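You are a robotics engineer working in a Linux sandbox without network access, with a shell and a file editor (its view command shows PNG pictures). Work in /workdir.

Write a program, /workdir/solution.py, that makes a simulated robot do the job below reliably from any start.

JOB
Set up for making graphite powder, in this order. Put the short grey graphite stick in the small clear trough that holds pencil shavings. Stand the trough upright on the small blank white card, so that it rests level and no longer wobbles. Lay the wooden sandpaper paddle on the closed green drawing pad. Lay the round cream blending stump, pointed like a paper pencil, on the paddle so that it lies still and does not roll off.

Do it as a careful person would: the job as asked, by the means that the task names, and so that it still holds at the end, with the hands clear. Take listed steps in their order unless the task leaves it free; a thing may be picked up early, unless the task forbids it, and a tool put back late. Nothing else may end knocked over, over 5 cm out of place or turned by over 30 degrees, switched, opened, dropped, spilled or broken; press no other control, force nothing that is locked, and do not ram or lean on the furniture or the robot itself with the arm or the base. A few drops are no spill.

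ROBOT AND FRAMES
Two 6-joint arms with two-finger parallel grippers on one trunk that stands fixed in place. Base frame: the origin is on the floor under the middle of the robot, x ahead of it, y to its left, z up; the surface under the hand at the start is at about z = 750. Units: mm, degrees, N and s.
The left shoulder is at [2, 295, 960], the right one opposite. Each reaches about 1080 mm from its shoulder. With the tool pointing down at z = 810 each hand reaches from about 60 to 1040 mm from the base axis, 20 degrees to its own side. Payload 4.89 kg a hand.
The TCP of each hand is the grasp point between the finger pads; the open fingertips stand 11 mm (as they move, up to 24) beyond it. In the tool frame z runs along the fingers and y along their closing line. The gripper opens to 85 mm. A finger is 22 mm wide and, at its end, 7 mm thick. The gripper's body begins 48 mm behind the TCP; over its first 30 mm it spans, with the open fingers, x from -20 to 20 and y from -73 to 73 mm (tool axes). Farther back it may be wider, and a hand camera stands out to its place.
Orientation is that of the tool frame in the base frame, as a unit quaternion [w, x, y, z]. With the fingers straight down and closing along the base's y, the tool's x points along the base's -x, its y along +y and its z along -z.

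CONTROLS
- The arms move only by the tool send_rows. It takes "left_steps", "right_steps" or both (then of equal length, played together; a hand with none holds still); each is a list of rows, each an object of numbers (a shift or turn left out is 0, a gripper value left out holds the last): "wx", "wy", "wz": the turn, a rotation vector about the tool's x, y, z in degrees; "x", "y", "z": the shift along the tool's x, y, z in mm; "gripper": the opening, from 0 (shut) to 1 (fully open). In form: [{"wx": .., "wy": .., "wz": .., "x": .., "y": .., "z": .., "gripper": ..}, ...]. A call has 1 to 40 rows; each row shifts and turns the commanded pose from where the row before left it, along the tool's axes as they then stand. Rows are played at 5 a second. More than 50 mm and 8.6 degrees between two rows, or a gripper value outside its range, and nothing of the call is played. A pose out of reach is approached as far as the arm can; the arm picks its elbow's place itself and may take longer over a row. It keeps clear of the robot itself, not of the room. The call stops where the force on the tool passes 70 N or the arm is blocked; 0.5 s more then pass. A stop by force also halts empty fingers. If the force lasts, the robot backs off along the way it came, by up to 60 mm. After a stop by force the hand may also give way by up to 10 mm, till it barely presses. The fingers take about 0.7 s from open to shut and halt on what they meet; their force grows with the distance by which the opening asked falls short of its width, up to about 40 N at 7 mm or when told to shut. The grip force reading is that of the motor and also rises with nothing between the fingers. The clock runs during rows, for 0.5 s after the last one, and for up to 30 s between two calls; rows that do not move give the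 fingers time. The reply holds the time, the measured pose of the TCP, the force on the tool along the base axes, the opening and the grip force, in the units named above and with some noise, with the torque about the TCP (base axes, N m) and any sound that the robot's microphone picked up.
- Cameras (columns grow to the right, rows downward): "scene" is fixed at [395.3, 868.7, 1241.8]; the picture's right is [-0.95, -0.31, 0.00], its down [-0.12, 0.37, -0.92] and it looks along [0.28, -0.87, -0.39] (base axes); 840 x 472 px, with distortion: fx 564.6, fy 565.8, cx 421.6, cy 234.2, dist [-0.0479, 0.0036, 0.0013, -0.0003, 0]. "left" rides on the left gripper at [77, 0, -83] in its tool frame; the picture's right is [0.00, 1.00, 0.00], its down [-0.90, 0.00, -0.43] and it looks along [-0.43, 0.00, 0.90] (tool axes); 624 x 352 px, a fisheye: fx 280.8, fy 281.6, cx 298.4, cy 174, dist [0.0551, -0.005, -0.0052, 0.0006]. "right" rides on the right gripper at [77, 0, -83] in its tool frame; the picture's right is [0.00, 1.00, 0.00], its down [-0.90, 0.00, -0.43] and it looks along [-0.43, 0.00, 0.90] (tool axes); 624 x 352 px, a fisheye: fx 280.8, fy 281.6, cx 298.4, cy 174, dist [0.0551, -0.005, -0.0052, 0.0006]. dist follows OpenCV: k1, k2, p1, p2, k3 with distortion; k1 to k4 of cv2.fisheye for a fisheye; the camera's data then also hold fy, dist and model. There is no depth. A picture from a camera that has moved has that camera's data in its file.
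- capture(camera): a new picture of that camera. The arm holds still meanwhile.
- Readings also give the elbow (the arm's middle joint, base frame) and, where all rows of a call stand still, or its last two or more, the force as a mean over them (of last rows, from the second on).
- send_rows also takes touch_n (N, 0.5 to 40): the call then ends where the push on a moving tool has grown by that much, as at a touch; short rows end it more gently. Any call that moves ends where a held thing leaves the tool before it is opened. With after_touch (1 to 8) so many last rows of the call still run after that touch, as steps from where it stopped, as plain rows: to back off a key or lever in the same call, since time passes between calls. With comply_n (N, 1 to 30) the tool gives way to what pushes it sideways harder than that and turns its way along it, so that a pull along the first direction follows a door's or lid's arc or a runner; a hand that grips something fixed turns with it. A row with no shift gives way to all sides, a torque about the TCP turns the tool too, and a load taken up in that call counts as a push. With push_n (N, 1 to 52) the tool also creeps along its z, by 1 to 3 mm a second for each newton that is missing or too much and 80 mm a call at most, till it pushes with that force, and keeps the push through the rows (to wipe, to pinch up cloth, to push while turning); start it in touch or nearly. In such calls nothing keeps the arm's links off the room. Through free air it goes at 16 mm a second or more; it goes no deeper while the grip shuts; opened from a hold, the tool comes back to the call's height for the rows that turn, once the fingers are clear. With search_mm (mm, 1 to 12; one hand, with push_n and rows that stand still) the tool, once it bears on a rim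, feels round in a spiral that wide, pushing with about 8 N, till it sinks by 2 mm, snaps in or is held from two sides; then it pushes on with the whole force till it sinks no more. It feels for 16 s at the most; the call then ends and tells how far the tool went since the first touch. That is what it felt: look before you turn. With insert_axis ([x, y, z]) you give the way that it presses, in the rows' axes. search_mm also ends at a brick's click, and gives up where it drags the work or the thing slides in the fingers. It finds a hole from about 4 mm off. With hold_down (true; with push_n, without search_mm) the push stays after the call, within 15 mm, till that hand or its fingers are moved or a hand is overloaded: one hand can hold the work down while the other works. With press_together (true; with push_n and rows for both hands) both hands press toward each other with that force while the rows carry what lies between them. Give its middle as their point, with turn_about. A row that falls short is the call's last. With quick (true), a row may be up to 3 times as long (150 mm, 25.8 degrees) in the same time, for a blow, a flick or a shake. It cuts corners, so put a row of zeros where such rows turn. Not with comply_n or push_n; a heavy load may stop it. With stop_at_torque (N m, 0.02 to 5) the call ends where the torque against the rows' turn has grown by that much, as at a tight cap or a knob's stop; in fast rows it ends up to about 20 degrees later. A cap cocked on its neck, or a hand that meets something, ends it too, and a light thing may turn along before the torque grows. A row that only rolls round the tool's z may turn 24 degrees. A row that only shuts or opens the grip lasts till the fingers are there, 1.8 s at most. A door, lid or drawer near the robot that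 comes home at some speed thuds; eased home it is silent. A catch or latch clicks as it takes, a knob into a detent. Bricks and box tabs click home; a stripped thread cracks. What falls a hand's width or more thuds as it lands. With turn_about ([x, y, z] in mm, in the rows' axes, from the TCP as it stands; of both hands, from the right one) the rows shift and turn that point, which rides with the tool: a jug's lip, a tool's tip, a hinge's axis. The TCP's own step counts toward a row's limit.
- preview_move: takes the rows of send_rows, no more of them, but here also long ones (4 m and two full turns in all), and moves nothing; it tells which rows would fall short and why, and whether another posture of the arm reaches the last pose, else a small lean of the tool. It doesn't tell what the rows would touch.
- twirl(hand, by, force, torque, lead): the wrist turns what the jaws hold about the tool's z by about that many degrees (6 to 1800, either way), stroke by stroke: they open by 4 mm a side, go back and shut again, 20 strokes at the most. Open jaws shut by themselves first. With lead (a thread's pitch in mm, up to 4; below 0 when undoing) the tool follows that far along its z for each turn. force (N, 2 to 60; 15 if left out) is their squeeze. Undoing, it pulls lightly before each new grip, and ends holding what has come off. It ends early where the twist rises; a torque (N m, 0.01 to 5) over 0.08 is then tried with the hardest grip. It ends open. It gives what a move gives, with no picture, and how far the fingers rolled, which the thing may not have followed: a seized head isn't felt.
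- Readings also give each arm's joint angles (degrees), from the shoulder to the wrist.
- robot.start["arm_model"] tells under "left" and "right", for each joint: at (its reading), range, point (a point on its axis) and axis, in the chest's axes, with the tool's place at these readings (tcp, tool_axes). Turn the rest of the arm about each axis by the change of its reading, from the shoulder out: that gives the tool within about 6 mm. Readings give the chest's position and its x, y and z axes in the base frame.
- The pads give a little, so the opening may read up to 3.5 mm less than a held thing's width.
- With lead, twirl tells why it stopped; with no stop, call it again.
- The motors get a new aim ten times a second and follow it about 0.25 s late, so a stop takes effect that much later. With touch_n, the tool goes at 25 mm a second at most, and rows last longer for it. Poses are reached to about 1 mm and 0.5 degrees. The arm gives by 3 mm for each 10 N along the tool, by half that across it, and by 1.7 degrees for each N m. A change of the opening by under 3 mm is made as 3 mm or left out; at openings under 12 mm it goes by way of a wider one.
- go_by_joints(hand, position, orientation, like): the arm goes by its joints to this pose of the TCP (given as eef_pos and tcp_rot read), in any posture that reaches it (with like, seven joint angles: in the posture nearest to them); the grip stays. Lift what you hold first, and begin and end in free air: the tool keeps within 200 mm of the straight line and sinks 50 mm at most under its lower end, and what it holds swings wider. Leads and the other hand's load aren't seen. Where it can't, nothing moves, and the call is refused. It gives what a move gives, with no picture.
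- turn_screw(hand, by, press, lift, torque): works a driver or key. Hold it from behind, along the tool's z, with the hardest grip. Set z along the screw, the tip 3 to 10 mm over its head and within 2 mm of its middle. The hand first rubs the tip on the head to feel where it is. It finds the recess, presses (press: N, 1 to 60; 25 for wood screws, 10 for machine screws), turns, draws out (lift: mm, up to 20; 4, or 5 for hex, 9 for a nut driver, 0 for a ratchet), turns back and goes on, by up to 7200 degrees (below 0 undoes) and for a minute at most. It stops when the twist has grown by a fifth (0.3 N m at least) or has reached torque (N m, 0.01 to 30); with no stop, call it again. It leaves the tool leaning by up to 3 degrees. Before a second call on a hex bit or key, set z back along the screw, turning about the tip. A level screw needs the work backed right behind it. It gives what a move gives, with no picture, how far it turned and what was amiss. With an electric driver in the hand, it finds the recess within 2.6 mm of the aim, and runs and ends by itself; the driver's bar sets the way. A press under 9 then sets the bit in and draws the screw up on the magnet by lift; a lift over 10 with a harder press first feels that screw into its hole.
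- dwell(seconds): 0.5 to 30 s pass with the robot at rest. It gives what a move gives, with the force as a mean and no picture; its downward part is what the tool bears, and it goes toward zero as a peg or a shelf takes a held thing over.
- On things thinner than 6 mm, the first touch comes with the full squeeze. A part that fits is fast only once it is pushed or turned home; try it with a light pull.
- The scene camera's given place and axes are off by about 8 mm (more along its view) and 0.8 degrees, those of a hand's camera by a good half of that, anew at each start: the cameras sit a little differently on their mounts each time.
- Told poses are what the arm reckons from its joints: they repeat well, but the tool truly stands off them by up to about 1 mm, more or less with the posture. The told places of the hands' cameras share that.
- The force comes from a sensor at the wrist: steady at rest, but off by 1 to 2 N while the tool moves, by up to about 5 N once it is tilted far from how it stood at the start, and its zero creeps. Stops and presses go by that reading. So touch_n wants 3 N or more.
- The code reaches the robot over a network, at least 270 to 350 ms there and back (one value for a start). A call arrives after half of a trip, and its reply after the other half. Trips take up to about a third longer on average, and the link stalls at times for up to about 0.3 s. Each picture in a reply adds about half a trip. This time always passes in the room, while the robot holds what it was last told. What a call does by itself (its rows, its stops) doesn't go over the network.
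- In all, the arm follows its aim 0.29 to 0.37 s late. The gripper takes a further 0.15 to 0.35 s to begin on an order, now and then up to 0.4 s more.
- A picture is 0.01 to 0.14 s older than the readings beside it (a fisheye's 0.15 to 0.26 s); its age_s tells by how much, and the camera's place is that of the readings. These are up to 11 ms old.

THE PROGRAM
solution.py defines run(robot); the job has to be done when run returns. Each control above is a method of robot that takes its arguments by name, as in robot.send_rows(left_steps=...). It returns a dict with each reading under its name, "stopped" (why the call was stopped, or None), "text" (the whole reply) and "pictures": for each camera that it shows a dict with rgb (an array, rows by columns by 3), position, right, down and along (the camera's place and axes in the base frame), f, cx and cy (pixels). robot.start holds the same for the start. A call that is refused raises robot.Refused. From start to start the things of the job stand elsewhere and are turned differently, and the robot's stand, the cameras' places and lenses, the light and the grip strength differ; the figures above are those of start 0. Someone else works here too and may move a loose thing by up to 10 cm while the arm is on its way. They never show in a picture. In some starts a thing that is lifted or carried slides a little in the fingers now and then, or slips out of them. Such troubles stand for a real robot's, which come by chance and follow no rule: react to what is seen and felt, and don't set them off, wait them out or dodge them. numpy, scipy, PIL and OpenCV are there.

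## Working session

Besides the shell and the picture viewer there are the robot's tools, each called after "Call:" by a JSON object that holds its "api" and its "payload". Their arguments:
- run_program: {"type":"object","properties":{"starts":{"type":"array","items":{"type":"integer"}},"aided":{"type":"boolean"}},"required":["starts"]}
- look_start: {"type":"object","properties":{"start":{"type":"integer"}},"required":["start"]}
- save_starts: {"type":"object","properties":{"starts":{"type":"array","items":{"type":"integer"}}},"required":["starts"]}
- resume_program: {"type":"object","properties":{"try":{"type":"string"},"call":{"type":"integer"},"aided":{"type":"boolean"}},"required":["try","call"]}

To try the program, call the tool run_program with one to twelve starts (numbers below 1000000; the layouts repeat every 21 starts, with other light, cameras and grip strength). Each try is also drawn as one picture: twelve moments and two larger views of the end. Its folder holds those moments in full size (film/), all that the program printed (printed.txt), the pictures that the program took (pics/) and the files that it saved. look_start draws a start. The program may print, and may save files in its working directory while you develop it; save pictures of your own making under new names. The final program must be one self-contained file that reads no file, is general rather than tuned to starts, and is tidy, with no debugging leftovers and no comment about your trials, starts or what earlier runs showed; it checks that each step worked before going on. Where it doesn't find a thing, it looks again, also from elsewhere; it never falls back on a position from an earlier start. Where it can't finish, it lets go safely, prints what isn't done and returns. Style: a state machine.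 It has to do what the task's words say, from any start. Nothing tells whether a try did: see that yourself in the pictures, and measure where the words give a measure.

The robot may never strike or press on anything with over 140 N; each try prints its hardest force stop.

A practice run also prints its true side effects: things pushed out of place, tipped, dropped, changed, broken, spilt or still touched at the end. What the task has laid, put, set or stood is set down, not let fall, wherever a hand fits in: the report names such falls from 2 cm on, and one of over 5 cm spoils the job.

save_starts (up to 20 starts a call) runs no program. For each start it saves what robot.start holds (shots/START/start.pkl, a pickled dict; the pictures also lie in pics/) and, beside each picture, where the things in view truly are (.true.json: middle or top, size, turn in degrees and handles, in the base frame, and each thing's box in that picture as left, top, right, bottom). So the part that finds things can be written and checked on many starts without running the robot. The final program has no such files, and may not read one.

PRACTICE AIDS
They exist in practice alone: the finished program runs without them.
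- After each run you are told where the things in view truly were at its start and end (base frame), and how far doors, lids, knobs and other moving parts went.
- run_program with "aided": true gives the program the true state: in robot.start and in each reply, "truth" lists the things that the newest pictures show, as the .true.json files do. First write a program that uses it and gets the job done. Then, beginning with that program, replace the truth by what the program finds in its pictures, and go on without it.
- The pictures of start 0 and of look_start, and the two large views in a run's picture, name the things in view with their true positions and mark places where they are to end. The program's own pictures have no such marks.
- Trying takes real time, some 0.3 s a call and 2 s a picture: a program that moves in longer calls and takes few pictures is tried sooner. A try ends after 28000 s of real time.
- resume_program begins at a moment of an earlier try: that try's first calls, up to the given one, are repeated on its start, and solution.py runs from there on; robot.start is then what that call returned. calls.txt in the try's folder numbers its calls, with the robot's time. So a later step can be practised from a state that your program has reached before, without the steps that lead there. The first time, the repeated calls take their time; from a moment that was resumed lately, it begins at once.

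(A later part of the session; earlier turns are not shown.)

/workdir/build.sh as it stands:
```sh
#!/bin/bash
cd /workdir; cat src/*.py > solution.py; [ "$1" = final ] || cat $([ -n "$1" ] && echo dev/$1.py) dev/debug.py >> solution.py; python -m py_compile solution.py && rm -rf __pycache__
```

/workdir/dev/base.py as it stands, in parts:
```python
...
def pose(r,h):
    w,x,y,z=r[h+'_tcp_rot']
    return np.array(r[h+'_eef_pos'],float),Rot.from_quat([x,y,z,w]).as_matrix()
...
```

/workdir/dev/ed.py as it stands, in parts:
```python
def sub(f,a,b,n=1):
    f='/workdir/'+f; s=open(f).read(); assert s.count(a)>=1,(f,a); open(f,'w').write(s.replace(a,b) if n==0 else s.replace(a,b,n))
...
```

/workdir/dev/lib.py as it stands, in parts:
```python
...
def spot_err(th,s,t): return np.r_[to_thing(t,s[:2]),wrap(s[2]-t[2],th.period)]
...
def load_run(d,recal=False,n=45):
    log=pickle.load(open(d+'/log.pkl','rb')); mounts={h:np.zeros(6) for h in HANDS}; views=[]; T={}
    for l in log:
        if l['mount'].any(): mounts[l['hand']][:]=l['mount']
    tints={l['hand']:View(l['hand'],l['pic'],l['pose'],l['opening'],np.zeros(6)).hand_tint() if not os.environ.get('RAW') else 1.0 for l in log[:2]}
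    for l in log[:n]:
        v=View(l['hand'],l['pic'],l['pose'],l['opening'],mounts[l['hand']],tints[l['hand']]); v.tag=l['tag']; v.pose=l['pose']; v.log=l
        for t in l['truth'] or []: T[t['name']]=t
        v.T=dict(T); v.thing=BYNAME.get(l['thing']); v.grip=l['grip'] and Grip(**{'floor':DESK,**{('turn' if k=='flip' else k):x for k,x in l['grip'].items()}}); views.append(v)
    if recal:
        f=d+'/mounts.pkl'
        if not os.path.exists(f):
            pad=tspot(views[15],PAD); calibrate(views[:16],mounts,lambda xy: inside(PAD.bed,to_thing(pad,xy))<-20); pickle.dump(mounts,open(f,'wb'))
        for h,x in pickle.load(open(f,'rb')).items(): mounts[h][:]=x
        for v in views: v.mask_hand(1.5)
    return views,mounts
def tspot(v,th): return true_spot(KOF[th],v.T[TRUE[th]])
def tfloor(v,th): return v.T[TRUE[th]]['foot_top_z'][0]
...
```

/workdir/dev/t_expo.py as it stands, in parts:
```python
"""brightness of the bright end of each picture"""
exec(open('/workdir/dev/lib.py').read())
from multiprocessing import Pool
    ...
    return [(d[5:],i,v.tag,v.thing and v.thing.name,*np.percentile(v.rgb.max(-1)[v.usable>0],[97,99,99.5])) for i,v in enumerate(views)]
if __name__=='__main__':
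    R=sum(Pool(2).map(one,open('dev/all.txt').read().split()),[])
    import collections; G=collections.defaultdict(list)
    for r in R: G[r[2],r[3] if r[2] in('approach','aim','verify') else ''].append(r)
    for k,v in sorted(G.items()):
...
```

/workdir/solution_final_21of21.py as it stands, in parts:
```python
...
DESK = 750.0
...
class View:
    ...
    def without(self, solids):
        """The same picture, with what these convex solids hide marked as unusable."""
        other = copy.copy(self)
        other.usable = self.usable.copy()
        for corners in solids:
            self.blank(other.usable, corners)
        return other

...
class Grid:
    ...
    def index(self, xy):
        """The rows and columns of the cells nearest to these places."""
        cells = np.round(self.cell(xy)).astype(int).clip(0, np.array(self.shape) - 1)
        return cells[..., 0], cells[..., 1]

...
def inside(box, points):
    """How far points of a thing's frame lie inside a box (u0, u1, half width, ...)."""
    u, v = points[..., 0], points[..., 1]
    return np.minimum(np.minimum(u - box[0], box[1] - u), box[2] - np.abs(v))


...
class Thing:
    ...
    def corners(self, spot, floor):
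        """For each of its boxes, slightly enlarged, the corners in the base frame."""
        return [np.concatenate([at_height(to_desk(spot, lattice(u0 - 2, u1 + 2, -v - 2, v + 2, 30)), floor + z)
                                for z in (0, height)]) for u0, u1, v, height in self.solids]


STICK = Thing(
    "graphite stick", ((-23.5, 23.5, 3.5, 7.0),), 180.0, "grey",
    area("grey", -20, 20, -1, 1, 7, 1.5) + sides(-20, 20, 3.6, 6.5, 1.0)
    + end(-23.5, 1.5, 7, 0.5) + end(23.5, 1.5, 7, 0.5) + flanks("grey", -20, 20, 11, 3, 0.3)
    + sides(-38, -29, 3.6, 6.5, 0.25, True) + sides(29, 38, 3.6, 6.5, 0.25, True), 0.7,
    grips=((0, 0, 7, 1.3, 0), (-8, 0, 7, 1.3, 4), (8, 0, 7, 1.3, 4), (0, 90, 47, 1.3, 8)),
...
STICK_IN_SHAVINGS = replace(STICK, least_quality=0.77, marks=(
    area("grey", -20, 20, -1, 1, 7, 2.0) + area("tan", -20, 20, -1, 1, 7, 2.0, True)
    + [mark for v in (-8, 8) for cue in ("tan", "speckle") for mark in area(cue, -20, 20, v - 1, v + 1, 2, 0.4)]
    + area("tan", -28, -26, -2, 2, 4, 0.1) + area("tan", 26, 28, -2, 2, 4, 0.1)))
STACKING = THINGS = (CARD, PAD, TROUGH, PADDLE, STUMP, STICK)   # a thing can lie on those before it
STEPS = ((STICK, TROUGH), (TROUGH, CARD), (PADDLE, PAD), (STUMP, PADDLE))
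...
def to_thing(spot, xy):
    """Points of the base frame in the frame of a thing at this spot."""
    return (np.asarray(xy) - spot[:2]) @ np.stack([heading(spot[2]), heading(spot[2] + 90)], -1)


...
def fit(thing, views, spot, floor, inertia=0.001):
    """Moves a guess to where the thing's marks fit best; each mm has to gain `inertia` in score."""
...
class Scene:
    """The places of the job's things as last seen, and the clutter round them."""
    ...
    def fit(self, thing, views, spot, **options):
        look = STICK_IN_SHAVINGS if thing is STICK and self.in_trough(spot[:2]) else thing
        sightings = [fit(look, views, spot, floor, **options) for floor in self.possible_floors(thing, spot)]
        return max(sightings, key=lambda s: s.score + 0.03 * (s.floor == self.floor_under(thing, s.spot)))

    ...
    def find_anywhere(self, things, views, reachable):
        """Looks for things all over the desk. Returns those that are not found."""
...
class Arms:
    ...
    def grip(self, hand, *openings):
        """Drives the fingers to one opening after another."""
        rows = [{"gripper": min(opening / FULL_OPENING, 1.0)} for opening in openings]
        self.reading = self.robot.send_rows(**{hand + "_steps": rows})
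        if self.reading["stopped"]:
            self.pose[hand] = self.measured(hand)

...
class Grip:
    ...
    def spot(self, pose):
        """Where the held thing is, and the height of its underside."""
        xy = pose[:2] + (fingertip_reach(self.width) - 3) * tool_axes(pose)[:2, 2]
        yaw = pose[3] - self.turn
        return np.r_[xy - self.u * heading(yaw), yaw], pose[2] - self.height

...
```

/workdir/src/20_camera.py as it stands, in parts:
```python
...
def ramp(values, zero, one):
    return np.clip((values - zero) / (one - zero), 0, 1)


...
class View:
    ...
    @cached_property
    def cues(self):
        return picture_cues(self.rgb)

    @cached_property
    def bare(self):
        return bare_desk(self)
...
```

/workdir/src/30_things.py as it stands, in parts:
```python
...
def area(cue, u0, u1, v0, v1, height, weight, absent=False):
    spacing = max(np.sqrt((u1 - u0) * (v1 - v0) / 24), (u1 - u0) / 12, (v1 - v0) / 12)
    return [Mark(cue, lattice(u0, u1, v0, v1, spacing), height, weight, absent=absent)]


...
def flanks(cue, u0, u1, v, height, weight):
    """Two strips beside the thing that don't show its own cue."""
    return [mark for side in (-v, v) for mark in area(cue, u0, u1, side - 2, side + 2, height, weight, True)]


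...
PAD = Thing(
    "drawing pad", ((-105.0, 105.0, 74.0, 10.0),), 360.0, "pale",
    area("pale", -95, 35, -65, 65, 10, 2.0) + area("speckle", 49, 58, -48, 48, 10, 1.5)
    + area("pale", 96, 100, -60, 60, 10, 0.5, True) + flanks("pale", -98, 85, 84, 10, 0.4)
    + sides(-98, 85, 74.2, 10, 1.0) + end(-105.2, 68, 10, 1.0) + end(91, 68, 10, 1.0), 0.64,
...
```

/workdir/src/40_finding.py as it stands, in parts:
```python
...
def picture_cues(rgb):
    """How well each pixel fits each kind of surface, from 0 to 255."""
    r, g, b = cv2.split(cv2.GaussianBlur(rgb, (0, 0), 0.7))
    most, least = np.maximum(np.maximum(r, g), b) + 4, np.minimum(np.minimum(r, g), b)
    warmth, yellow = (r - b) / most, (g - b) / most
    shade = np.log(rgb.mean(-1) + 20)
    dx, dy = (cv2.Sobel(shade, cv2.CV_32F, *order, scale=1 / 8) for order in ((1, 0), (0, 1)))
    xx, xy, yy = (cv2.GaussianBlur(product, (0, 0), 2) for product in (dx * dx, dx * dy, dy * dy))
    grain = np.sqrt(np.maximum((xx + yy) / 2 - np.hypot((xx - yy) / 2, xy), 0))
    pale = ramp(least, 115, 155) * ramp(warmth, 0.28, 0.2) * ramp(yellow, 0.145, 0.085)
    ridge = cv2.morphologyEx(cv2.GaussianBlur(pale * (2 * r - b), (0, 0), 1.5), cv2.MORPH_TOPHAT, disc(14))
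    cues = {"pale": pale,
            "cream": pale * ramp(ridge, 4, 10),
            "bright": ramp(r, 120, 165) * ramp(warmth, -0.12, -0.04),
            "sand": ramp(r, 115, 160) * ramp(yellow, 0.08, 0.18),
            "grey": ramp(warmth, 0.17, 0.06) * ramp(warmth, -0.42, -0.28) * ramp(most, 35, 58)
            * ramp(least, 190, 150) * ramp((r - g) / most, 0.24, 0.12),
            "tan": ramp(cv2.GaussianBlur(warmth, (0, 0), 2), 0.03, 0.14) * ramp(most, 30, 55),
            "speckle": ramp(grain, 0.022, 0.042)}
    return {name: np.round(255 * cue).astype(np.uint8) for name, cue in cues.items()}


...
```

```bash
cd /workdir && cat dev/ed.py && cat > dev/t_dark.py <<'EOF'
"""margin of the true things in close views at a simulated exposure; usage: GAIN=.75 t_dark.py OUT RUNS"""
import sys,collections; sys.path.insert(0,'dev')
exec(open('/workdir/dev/lib.py').read())
from multiprocessing import Pool
GAIN=float(os.environ.get('GAIN',1))
def one(d):
    views,m=load_run(d,recal=os.path.exists(d+'/mounts.pkl')); out=[]; tg=dict(STEPS); rev=0
    for i,v in list(enumerate(views))[16:]:
        v.rgb*=GAIN
        now={t['name'] for t in v.log['truth'] or []}
        if v.tag=='approach': ths=[v.thing]
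        elif v.tag=='aim': ths=[tg[v.thing]]
        elif v.tag=='verify': ths=[v.thing,tg[v.thing]]
        else: continue
        for th in ths:
            if TRUE[th] not in now: continue
            s,fl=tspot(v,th),tfloor(v,th)
            if v.tag!='aim' and np.linalg.norm(s[:2]-v.pose[:2])>60: continue
            hid=[b for o in STACKING[STACKING.index(th)+1:] if TRUE[o] in v.T and th.bed and (o is not v.thing or v.tag!='aim') and inside(th.bed,to_thing(s,tspot(v,o)[:2]))>0 for b in o.corners(tspot(v,o),tfloor(v,o))]
            if v.tag=='aim': hid+=v.thing.corners(*v.grip.spot(v.pose))
            look=STICK_IN_SHAVINGS if th is STICK and fl>DESK+2.5 else th
            f=fit(look,[v.without(hid)],s+(1,1,.5),fl,0.003)
            if f.seen>0.3: out.append((KOF[th]+('*' if look is not th else ''),v.tag,f.margin,d.split('/')[-1]+':%d'%i,np.abs(spot_err(th,f.spot,s))))
    return out
if __name__=='__main__':
    rows=collections.defaultdict(list)
    for o in Pool(2).map(one,sys.argv[1:],1):
        for r in o: rows[r[:2]].append(r[2:])
    for k,v in sorted(rows.items()):
        q=np.array([x[0] for x in v]); e=np.array([x[2] for x in v]); w=sorted(v,key=lambda x:x[0])
        print('%-7s %-8s n%3d <0:%2d <-.06:%2d min %.2f p10 %.2f med %.2f | err p95 %s | %s'%(*k,len(v),(q<0).sum(),(q<-.06).sum(),w[0][0],np.percentile(q,10),np.median(q),np.percentile(e,95,0).round(1),w[0][1]))
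EOF
R=$(ls -d runs/030_* runs/031_* runs/032_* runs/040_* runs/041_* runs/038_start89 runs/034_start76 runs/035_start77); echo $R > dev/dark_runs.txt; echo $R | wc -w; time GAIN=1 python dev/t_dark.py $R; GAIN=0.72 python dev/t_dark.py $R
```

```text
def sub(f,a,b,n=1):
    f='/workdir/'+f; s=open(f).read(); assert s.count(a)>=1,(f,a); open(f,'w').write(s.replace(a,b) if n==0 else s.replace(a,b,n))
def between(f,a,b,new):
    f='/workdir/'+f; s=open(f).read(); i=s.index(a); j=s.index(b,i) if b else len(s); open(f,'w').write(s[:i]+new+s[j:])
38
card    aim      n 41 <0: 0 <-.06: 0 min 0.01 p10 0.08 med 0.14 | err p95 [1.2 1.3 0.7] | 040_start95:20
card    verify   n 40 <0: 0 <-.06: 0 min 0.07 p10 0.10 med 0.13 | err p95 [1.1 0.9 0.5] | 041_start104:21
pad     aim      n 42 <0: 4 <-.06: 3 min -0.24 p10 0.01 med 0.14 | err p95 [2.1 1.5 1. ] | 038_start89:35
pad     verify   n 39 <0: 0 <-.06: 0 min 0.03 p10 0.08 med 0.19 | err p95 [1.4 0.9 0.5] | 032_start58:25
paddle  aim      n 40 <0: 1 <-.06: 0 min -0.04 p10 0.13 med 0.16 | err p95 [2.1 1.9 0.9] | 030_start46:31
paddle  approach n 52 <0: 0 <-.06: 0 min 0.01 p10 0.16 med 0.19 | err p95 [1.5 1.4 0.5] | 030_start42:22
paddle  verify   n 75 <0: 2 <-.06: 1 min -0.23 p10 0.09 med 0.14 | err p95 [1.9 1.  0.5] | 030_start46:28
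stick   approach n 44 <0: 1 <-.06: 0 min -0.02 p10 0.13 med 0.16 | err p95 [1.2 1.3 0.5] | 030_start48:16
stick*  verify   n 38 <0: 0 <-.06: 0 min 0.03 p10 0.19 med 0.22 | err p95 [1.5 1.3 0.5] | 030_start43:18
stump   approach n 40 <0: 0 <-.06: 0 min 0.06 p10 0.14 med 0.16 | err p95 [3.1 1.  0.5] | 034_start76:38
stump   verify   n 38 <0: 0 <-.06: 0 min 0.04 p10 0.08 med 0.12 | err p95 [6.4 1.5 0.8] | 041_start99:27
trough  aim      n 42 <0: 0 <-.06: 0 min 0.00 p10 0.12 med 0.17 | err p95 [2.  1.6 1.1] | 041_start104:17
trough  approach n 40 <0: 0 <-.06: 0 min 0.06 p10 0.15 med 0.19 | err p95 [1.9 1.  0.6] | 030_start48:19
trough  verify   n 78 <0: 1 <-.06: 0 min -0.00 p10 0.12 med 0.19 | err p95 [2.  1.4 1. ] | 031_start51:21
card    aim      n 41 <0: 0 <-.06: 0 min 0.02 p10 0.09 med 0.14 | err p95 [1.2 1.3 0.7] | 040_start95:20
card    verify   n 40 <0: 0 <-.06: 0 min 0.01 p10 0.09 med 0.13 | err p95 [1.1 0.9 0.5] | 035_start77:24
pad     aim      n 42 <0:23 <-.06:20 min -0.30 p10 -0.28 med -0.04 | err p95 [2.1 1.5 1. ] | 040_start98:23
pad     verify   n 39 <0: 9 <-.06: 7 min -0.16 p10 -0.09 med 0.12 | err p95 [1.4 0.9 0.5] | 032_start58:25
paddle  aim      n 40 <0:14 <-.06: 6 min -0.14 p10 -0.07 med 0.07 | err p95 [2.1 1.9 0.9] | 034_start76:39
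paddle  approach n 52 <0:18 <-.06:11 min -0.36 p10 -0.14 med 0.10 | err p95 [1.5 1.4 0.5] | 030_start42:22
paddle  verify   n 75 <0:16 <-.06: 9 min -0.30 p10 -0.09 med 0.09 | err p95 [1.9 1.  0.5] | 038_start89:37
stick   approach n 44 <0: 1 <-.06: 1 min -0.07 p10 0.08 med 0.15 | err p95 [1.3 1.3 0.5] | 030_start42:16
stick*  verify   n 38 <0: 0 <-.06: 0 min 0.11 p10 0.17 med 0.21 | err p95 [1.5 1.3 0.5] | 038_start89:27
stump   approach n 40 <0: 0 <-.06: 0 min 0.01 p10 0.03 med 0.15 | err p95 [3.5 1.  0.5] | 040_start95:29
stump   verify   n 38 <0: 0 <-.06: 0 min 0.06 p10 0.12 med 0.15 | err p95 [5.  1.5 0.8] | 041_start99:27
trough  aim      n 42 <0: 0 <-.06: 0 min 0.06 p10 0.12 med 0.16 | err p95 [2.  1.6 1.1] | 041_start104:17
trough  approach n 40 <0: 0 <-.06: 0 min 0.05 p10 0.10 med 0.18 | err p95 [1.6 1.  0.6] | 032_start62:19
trough  verify   n 78 <0: 1 <-.06: 0 min -0.01 p10 0.08 med 0.17 | err p95 [2.1 1.4 1. ] | 031_start51:21
real	0m31.893s
user	0m58.145s
sys	0m4.102s
```

```bash
cd /workdir && python - <<'EOF'
import sys; sys.path.insert(0,'dev')
from ed import *
sub('src/20_camera.py','''    def cues(self):
        return picture_cues(self.rgb)
''','''    def cues(self):
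        """The picture's cues; a dim picture is brightened first."""
        brightest = np.percentile(self.rgb.max(-1), 99.5)
        return picture_cues(self.rgb * np.float32(245 / np.clip(brightest, 165, 245)))
''')
sub('src/40_finding.py','''    ridge = cv2''','''    green = ramp((g - r) / most, 0.05, 0.11) * ramp((b - g) / most, 0.12, 0.05) * ramp(g, 70, 100)
    ridge = cv2''')
sub('src/40_finding.py','''            "cream": pale''','''            "mint": np.maximum(pale, green),
            "cream": pale''')
sub('src/30_things.py','''360.0, "pale",
    area("pale", -95, 35, -65, 65, 10, 2.0)''','''360.0, "mint",
    area("mint", -95, 35, -65, 65, 10, 2.0)''')
sub('src/30_things.py','''area("pale", 96, 100, -60, 60, 10, 0.5, True) + flanks("pale", -98''','''area("mint", 96, 100, -60, 60, 10, 0.5, True) + flanks("mint", -98''')
EOF
R=$(cat dev/dark_runs.txt); GAIN=1 python dev/t_dark.py $R; echo; GAIN=0.72 python dev/t_dark.py $R; cat dev/t_survey.py; grep -n "cues" src/*.py
```

```text
card    aim      n 41 <0: 0 <-.06: 0 min 0.01 p10 0.08 med 0.14 | err p95 [1.2 1.3 0.7] | 040_start95:20
card    verify   n 40 <0: 0 <-.06: 0 min 0.07 p10 0.09 med 0.13 | err p95 [1.1 0.9 0.5] | 041_start104:21
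pad     aim      n 42 <0: 1 <-.06: 0 min -0.01 p10 0.07 med 0.20 | err p95 [2.1 1.6 1. ] | 030_start43:28
pad     verify   n 39 <0: 0 <-.06: 0 min 0.05 p10 0.12 med 0.20 | err p95 [1.4 0.9 0.5] | 041_start104:24
paddle  aim      n 40 <0: 1 <-.06: 0 min -0.04 p10 0.13 med 0.16 | err p95 [2.1 1.9 0.9] | 030_start46:31
paddle  approach n 52 <0: 0 <-.06: 0 min 0.15 p10 0.17 med 0.19 | err p95 [1.5 1.4 0.5] | 030_start46:26
paddle  verify   n 75 <0: 2 <-.06: 1 min -0.23 p10 0.09 med 0.15 | err p95 [1.9 1.  0.5] | 030_start46:28
stick   approach n 44 <0: 1 <-.06: 0 min -0.02 p10 0.14 med 0.16 | err p95 [1.2 1.3 0.5] | 030_start48:16
stick*  verify   n 38 <0: 0 <-.06: 0 min 0.03 p10 0.20 med 0.22 | err p95 [1.9 1.5 0.5] | 030_start48:18
stump   approach n 40 <0: 0 <-.06: 0 min 0.06 p10 0.14 med 0.16 | err p95 [3.1 1.  0.5] | 034_start76:38
stump   verify   n 38 <0: 0 <-.06: 0 min 0.04 p10 0.08 med 0.12 | err p95 [6.4 1.5 0.8] | 041_start99:27
trough  aim      n 42 <0: 0 <-.06: 0 min 0.00 p10 0.12 med 0.16 | err p95 [2.  1.6 1.1] | 041_start104:17
trough  approach n 40 <0: 0 <-.06: 0 min 0.06 p10 0.15 med 0.19 | err p95 [1.9 1.  0.6] | 030_start48:19
trough  verify   n 78 <0: 1 <-.06: 0 min -0.00 p10 0.11 med 0.19 | err p95 [2.  1.4 1. ] | 031_start51:21

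card    aim      n 41 <0: 0 <-.06: 0 min 0.01 p10 0.08 med 0.14 | err p95 [1.2 1.3 0.7] | 040_start95:20
card    verify   n 40 <0: 0 <-.06: 0 min 0.07 p10 0.10 med 0.13 | err p95 [1.1 0.9 0.5] | 041_start104:21
pad     aim      n 42 <0: 1 <-.06: 0 min -0.00 p10 0.07 med 0.20 | err p95 [2.1 1.6 1. ] | 030_start43:28
pad     verify   n 39 <0: 0 <-.06: 0 min 0.05 p10 0.12 med 0.20 | err p95 [1.4 0.8 0.5] | 041_start104:24
paddle  aim      n 40 <0: 2 <-.06: 0 min -0.04 p10 0.13 med 0.15 | err p95 [2.1 1.9 0.9] | 030_start46:31
paddle  approach n 52 <0: 0 <-.06: 0 min 0.09 p10 0.16 med 0.19 | err p95 [1.5 1.4 0.5] | 030_start42:22
paddle  verify   n 75 <0: 3 <-.06: 1 min -0.24 p10 0.08 med 0.14 | err p95 [1.9 1.  0.5] | 030_start46:28
stick   approach n 44 <0: 0 <-.06: 0 min 0.01 p10 0.13 med 0.16 | err p95 [1.2 1.3 0.5] | 030_start48:16
stick*  verify   n 38 <0: 0 <-.06: 0 min 0.03 p10 0.19 med 0.22 | err p95 [1.9 1.5 0.5] | 030_start48:18
stump   approach n 40 <0: 0 <-.06: 0 min 0.07 p10 0.14 med 0.16 | err p95 [3.1 1.  0.5] | 034_start76:38
stump   verify   n 38 <0: 0 <-.06: 0 min 0.04 p10 0.08 med 0.12 | err p95 [6.4 1.5 0.8] | 041_start99:27
trough  aim      n 42 <0: 0 <-.06: 0 min 0.00 p10 0.12 med 0.16 | err p95 [2.  1.6 1.1] | 041_start104:17
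trough  approach n 40 <0: 0 <-.06: 0 min 0.07 p10 0.15 med 0.19 | err p95 [1.7 1.  0.6] | 032_start62:19
trough  verify   n 78 <0: 1 <-.06: 0 min -0.01 p10 0.10 med 0.18 | err p95 [2.1 1.4 1. ] | 031_start51:21
import sys; sys.path.insert(0,'dev')
from lib import *
M=pickle.load(open('dev/mounts.pkl','rb'))
for s in map(int,sys.argv[1:]):
    views,mounts,T=load_log(f'runs/005_start{s}/log.pkl')
    for h in HANDS: mounts[h][:]=M[s][h]
    for v in views: v.mask_hand(2)
    sv=[v for v in views if v.tag in('survey','start')]
    ev=Evidence(sv,Grid(*WORK_AREA,1.5))
    for k,th in KEY.items():
        t0=time.time(); tr=true_spot(k,T[NAMES[k]])
        seen=ev.layer('pale',756.,0)[...,1]
        gs=guesses(th,ev,DESK,lambda xy:seen[tuple(ev.grid.cell(xy).astype(int).T)]>0,4); t1=time.time()
        fs=[fit(th,sv,g,DESK) for g in gs]
        print(s,k,'%.1f+%.1fs'%(t1-t0,time.time()-t1),' | '.join('%.2f/%.1f %s'%(f.score,f.seen,spot_err(th,f.spot,tr).round(1) if np.linalg.norm(f.spot[:2]-tr[:2])<30 else f.spot.round()) for f in fs))
src/20_camera.py:31:    def cues(self):
src/20_camera.py:32:        """The picture's cues; a dim picture is brightened first."""
src/20_camera.py:34:        return picture_cues(self.rgb * np.float32(245 / np.clip(brightest, 165, 245)))
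src/40_finding.py:8:def picture_cues(rgb):
src/40_finding.py:20:    cues = {"pale": pale,
src/40_finding.py:29:    return {name: np.round(255 * cue).astype(np.uint8) for name, cue in cues.items()}
src/40_finding.py:58:                for name, cue in view.cues.items():
src/40_finding.py:79:            cues, seen = self.plane(z)
src/40_finding.py:80:            layer = cv2.GaussianBlur(np.dstack([cues[cue], seen]), (0, 0), blur / self.grid.step)
src/50_clutter.py:39:            pale, usable = view.sample(points, view.cues["pale"])
src/50_clutter.py:72:        paper &= view.cues["pale"] > 127
```

```bash
cd /workdir && cat > dev/t_all.py <<'EOF'
exec(open('/workdir/dev/lib.py').read())
from multiprocessing import Pool
cv2.setNumThreads(1)
def reach(xy): return np.min([np.linalg.norm(xy-b,axis=-1) for b in ((2,295),(2,-295))],0)<1080
def one(d):
    views,m=load_run(d,recal=os.path.exists(d+'/mounts.pkl'),n=16)
    sc=Scene(views); miss=sc.find_anywhere(THINGS,views,reach); bad=[t.name+' MISSING' for t in miss]
    worst=0
    for th in THINGS:
        if th in sc.spots and TRUE[th] in views[15].T:
            e=np.abs(spot_err(th,sc.spots[th],tspot(views[15],th))); worst=max(worst,e[:2].max())
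            if e[:2].max()>8 or e[2]>8: bad.append((th.name,e.round()))
    return d[5:],round(worst,1),bad
if __name__=='__main__':
    R=Pool(2).map(one,sys.argv[1:],1); print(len(R),'worst',max(r[1] for r in R)); [print(r) for r in R if r[2]]
EOF
export OMP_NUM_THREADS=1 OPENBLAS_NUM_THREADS=1; time timeout 570 python dev/t_all.py $(cat dev/dark_runs.txt) $(ls -d runs/015_* runs/033_* runs/036_*)
```

```text
multiprocessing.pool.RemoteTraceback: 
"""
Traceback (most recent call last):
  File "/workdir/dev/t_all.py", line 6, in one
    views,m=load_run(d,recal=os.path.exists(d+'/mounts.pkl'),n=16)
            ~~~~~~~~^^^^^^^^^^^^^^^^^^^^^^^^^^^^^^^^^^^^^^^^^^^^^^
  File "<string>", line 27, in load_run
FileNotFoundError: [Errno 2] No such file or directory: 'runs/015_start22/log.pkl'
"""

The above exception was the direct cause of the following exception:

Traceback (most recent call last):
  File "/workdir/dev/t_all.py", line 15, in <module>
    R=Pool(2).map(one,sys.argv[1:],1); print(len(R),'worst',max(r[1] for r in R)); [print(r) for r in R if r[2]]
FileNotFoundError: [Errno 2] No such file or directory: 'runs/015_start22/log.pkl'

real	4m48.284s
user	9m19.702s
sys	0m6.913s
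```

```bash
cd /workdir && export OMP_NUM_THREADS=1 OPENBLAS_NUM_THREADS=1; time timeout 570 python dev/t_all.py $(cat dev/dark_runs.txt) $(grep "runs/015_\|runs/033_\|runs/036_" dev/all.txt)
```

```text
57 worst 6.1
real	4m27.971s
user	8m38.441s
sys	0m6.990s
```

```bash
cd /workdir && ./build.sh final && awk 'length>120' solution.py | wc -l && diff solution_final_21of21.py solution.py; python - <<'EOF'
import ast,re
s=open('/workdir/solution.py').read(); t=ast.parse(s)
names=[a.asname or a.name for n in t.body if isinstance(n,(ast.Import,ast.ImportFrom)) for a in n.names]+[n.name for n in ast.walk(t) if isinstance(n,(ast.FunctionDef,ast.ClassDef))]+[x.id for n in t.body if isinstance(n,ast.Assign) for x in n.targets if isinstance(x,ast.Name)]
print('unused:',[n for n in names if len(re.findall(r'\b'+n+r'\b',s))<2])
EOF
```

```text
0
113c113,115
<         return picture_cues(self.rgb)
---
>         """The picture's cues; a dim picture is brightened first."""
>         brightest = np.percentile(self.rgb.max(-1), 99.5)
>         return picture_cues(self.rgb * np.float32(245 / np.clip(brightest, 165, 245)))
398,400c400,402
<     "drawing pad", ((-105.0, 105.0, 74.0, 10.0),), 360.0, "pale",
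<     area("pale", -95, 35, -65, 65, 10, 2.0) + area("speckle", 49, 58, -48, 48, 10, 1.5)
<     + area("pale", 96, 100, -60, 60, 10, 0.5, True) + flanks("pale", -98, 85, 84, 10, 0.4)
---
>     "drawing pad", ((-105.0, 105.0, 74.0, 10.0),), 360.0, "mint",
>     area("mint", -95, 35, -65, 65, 10, 2.0) + area("speckle", 49, 58, -48, 48, 10, 1.5)
>     + area("mint", 96, 100, -60, 60, 10, 0.5, True) + flanks("mint", -98, 85, 84, 10, 0.4)
457a460
>     green = ramp((g - r) / most, 0.05, 0.11) * ramp((b - g) / most, 0.12, 0.05) * ramp(g, 70, 100)
459a463
>             "mint": np.maximum(pale, green),
unused: []
```

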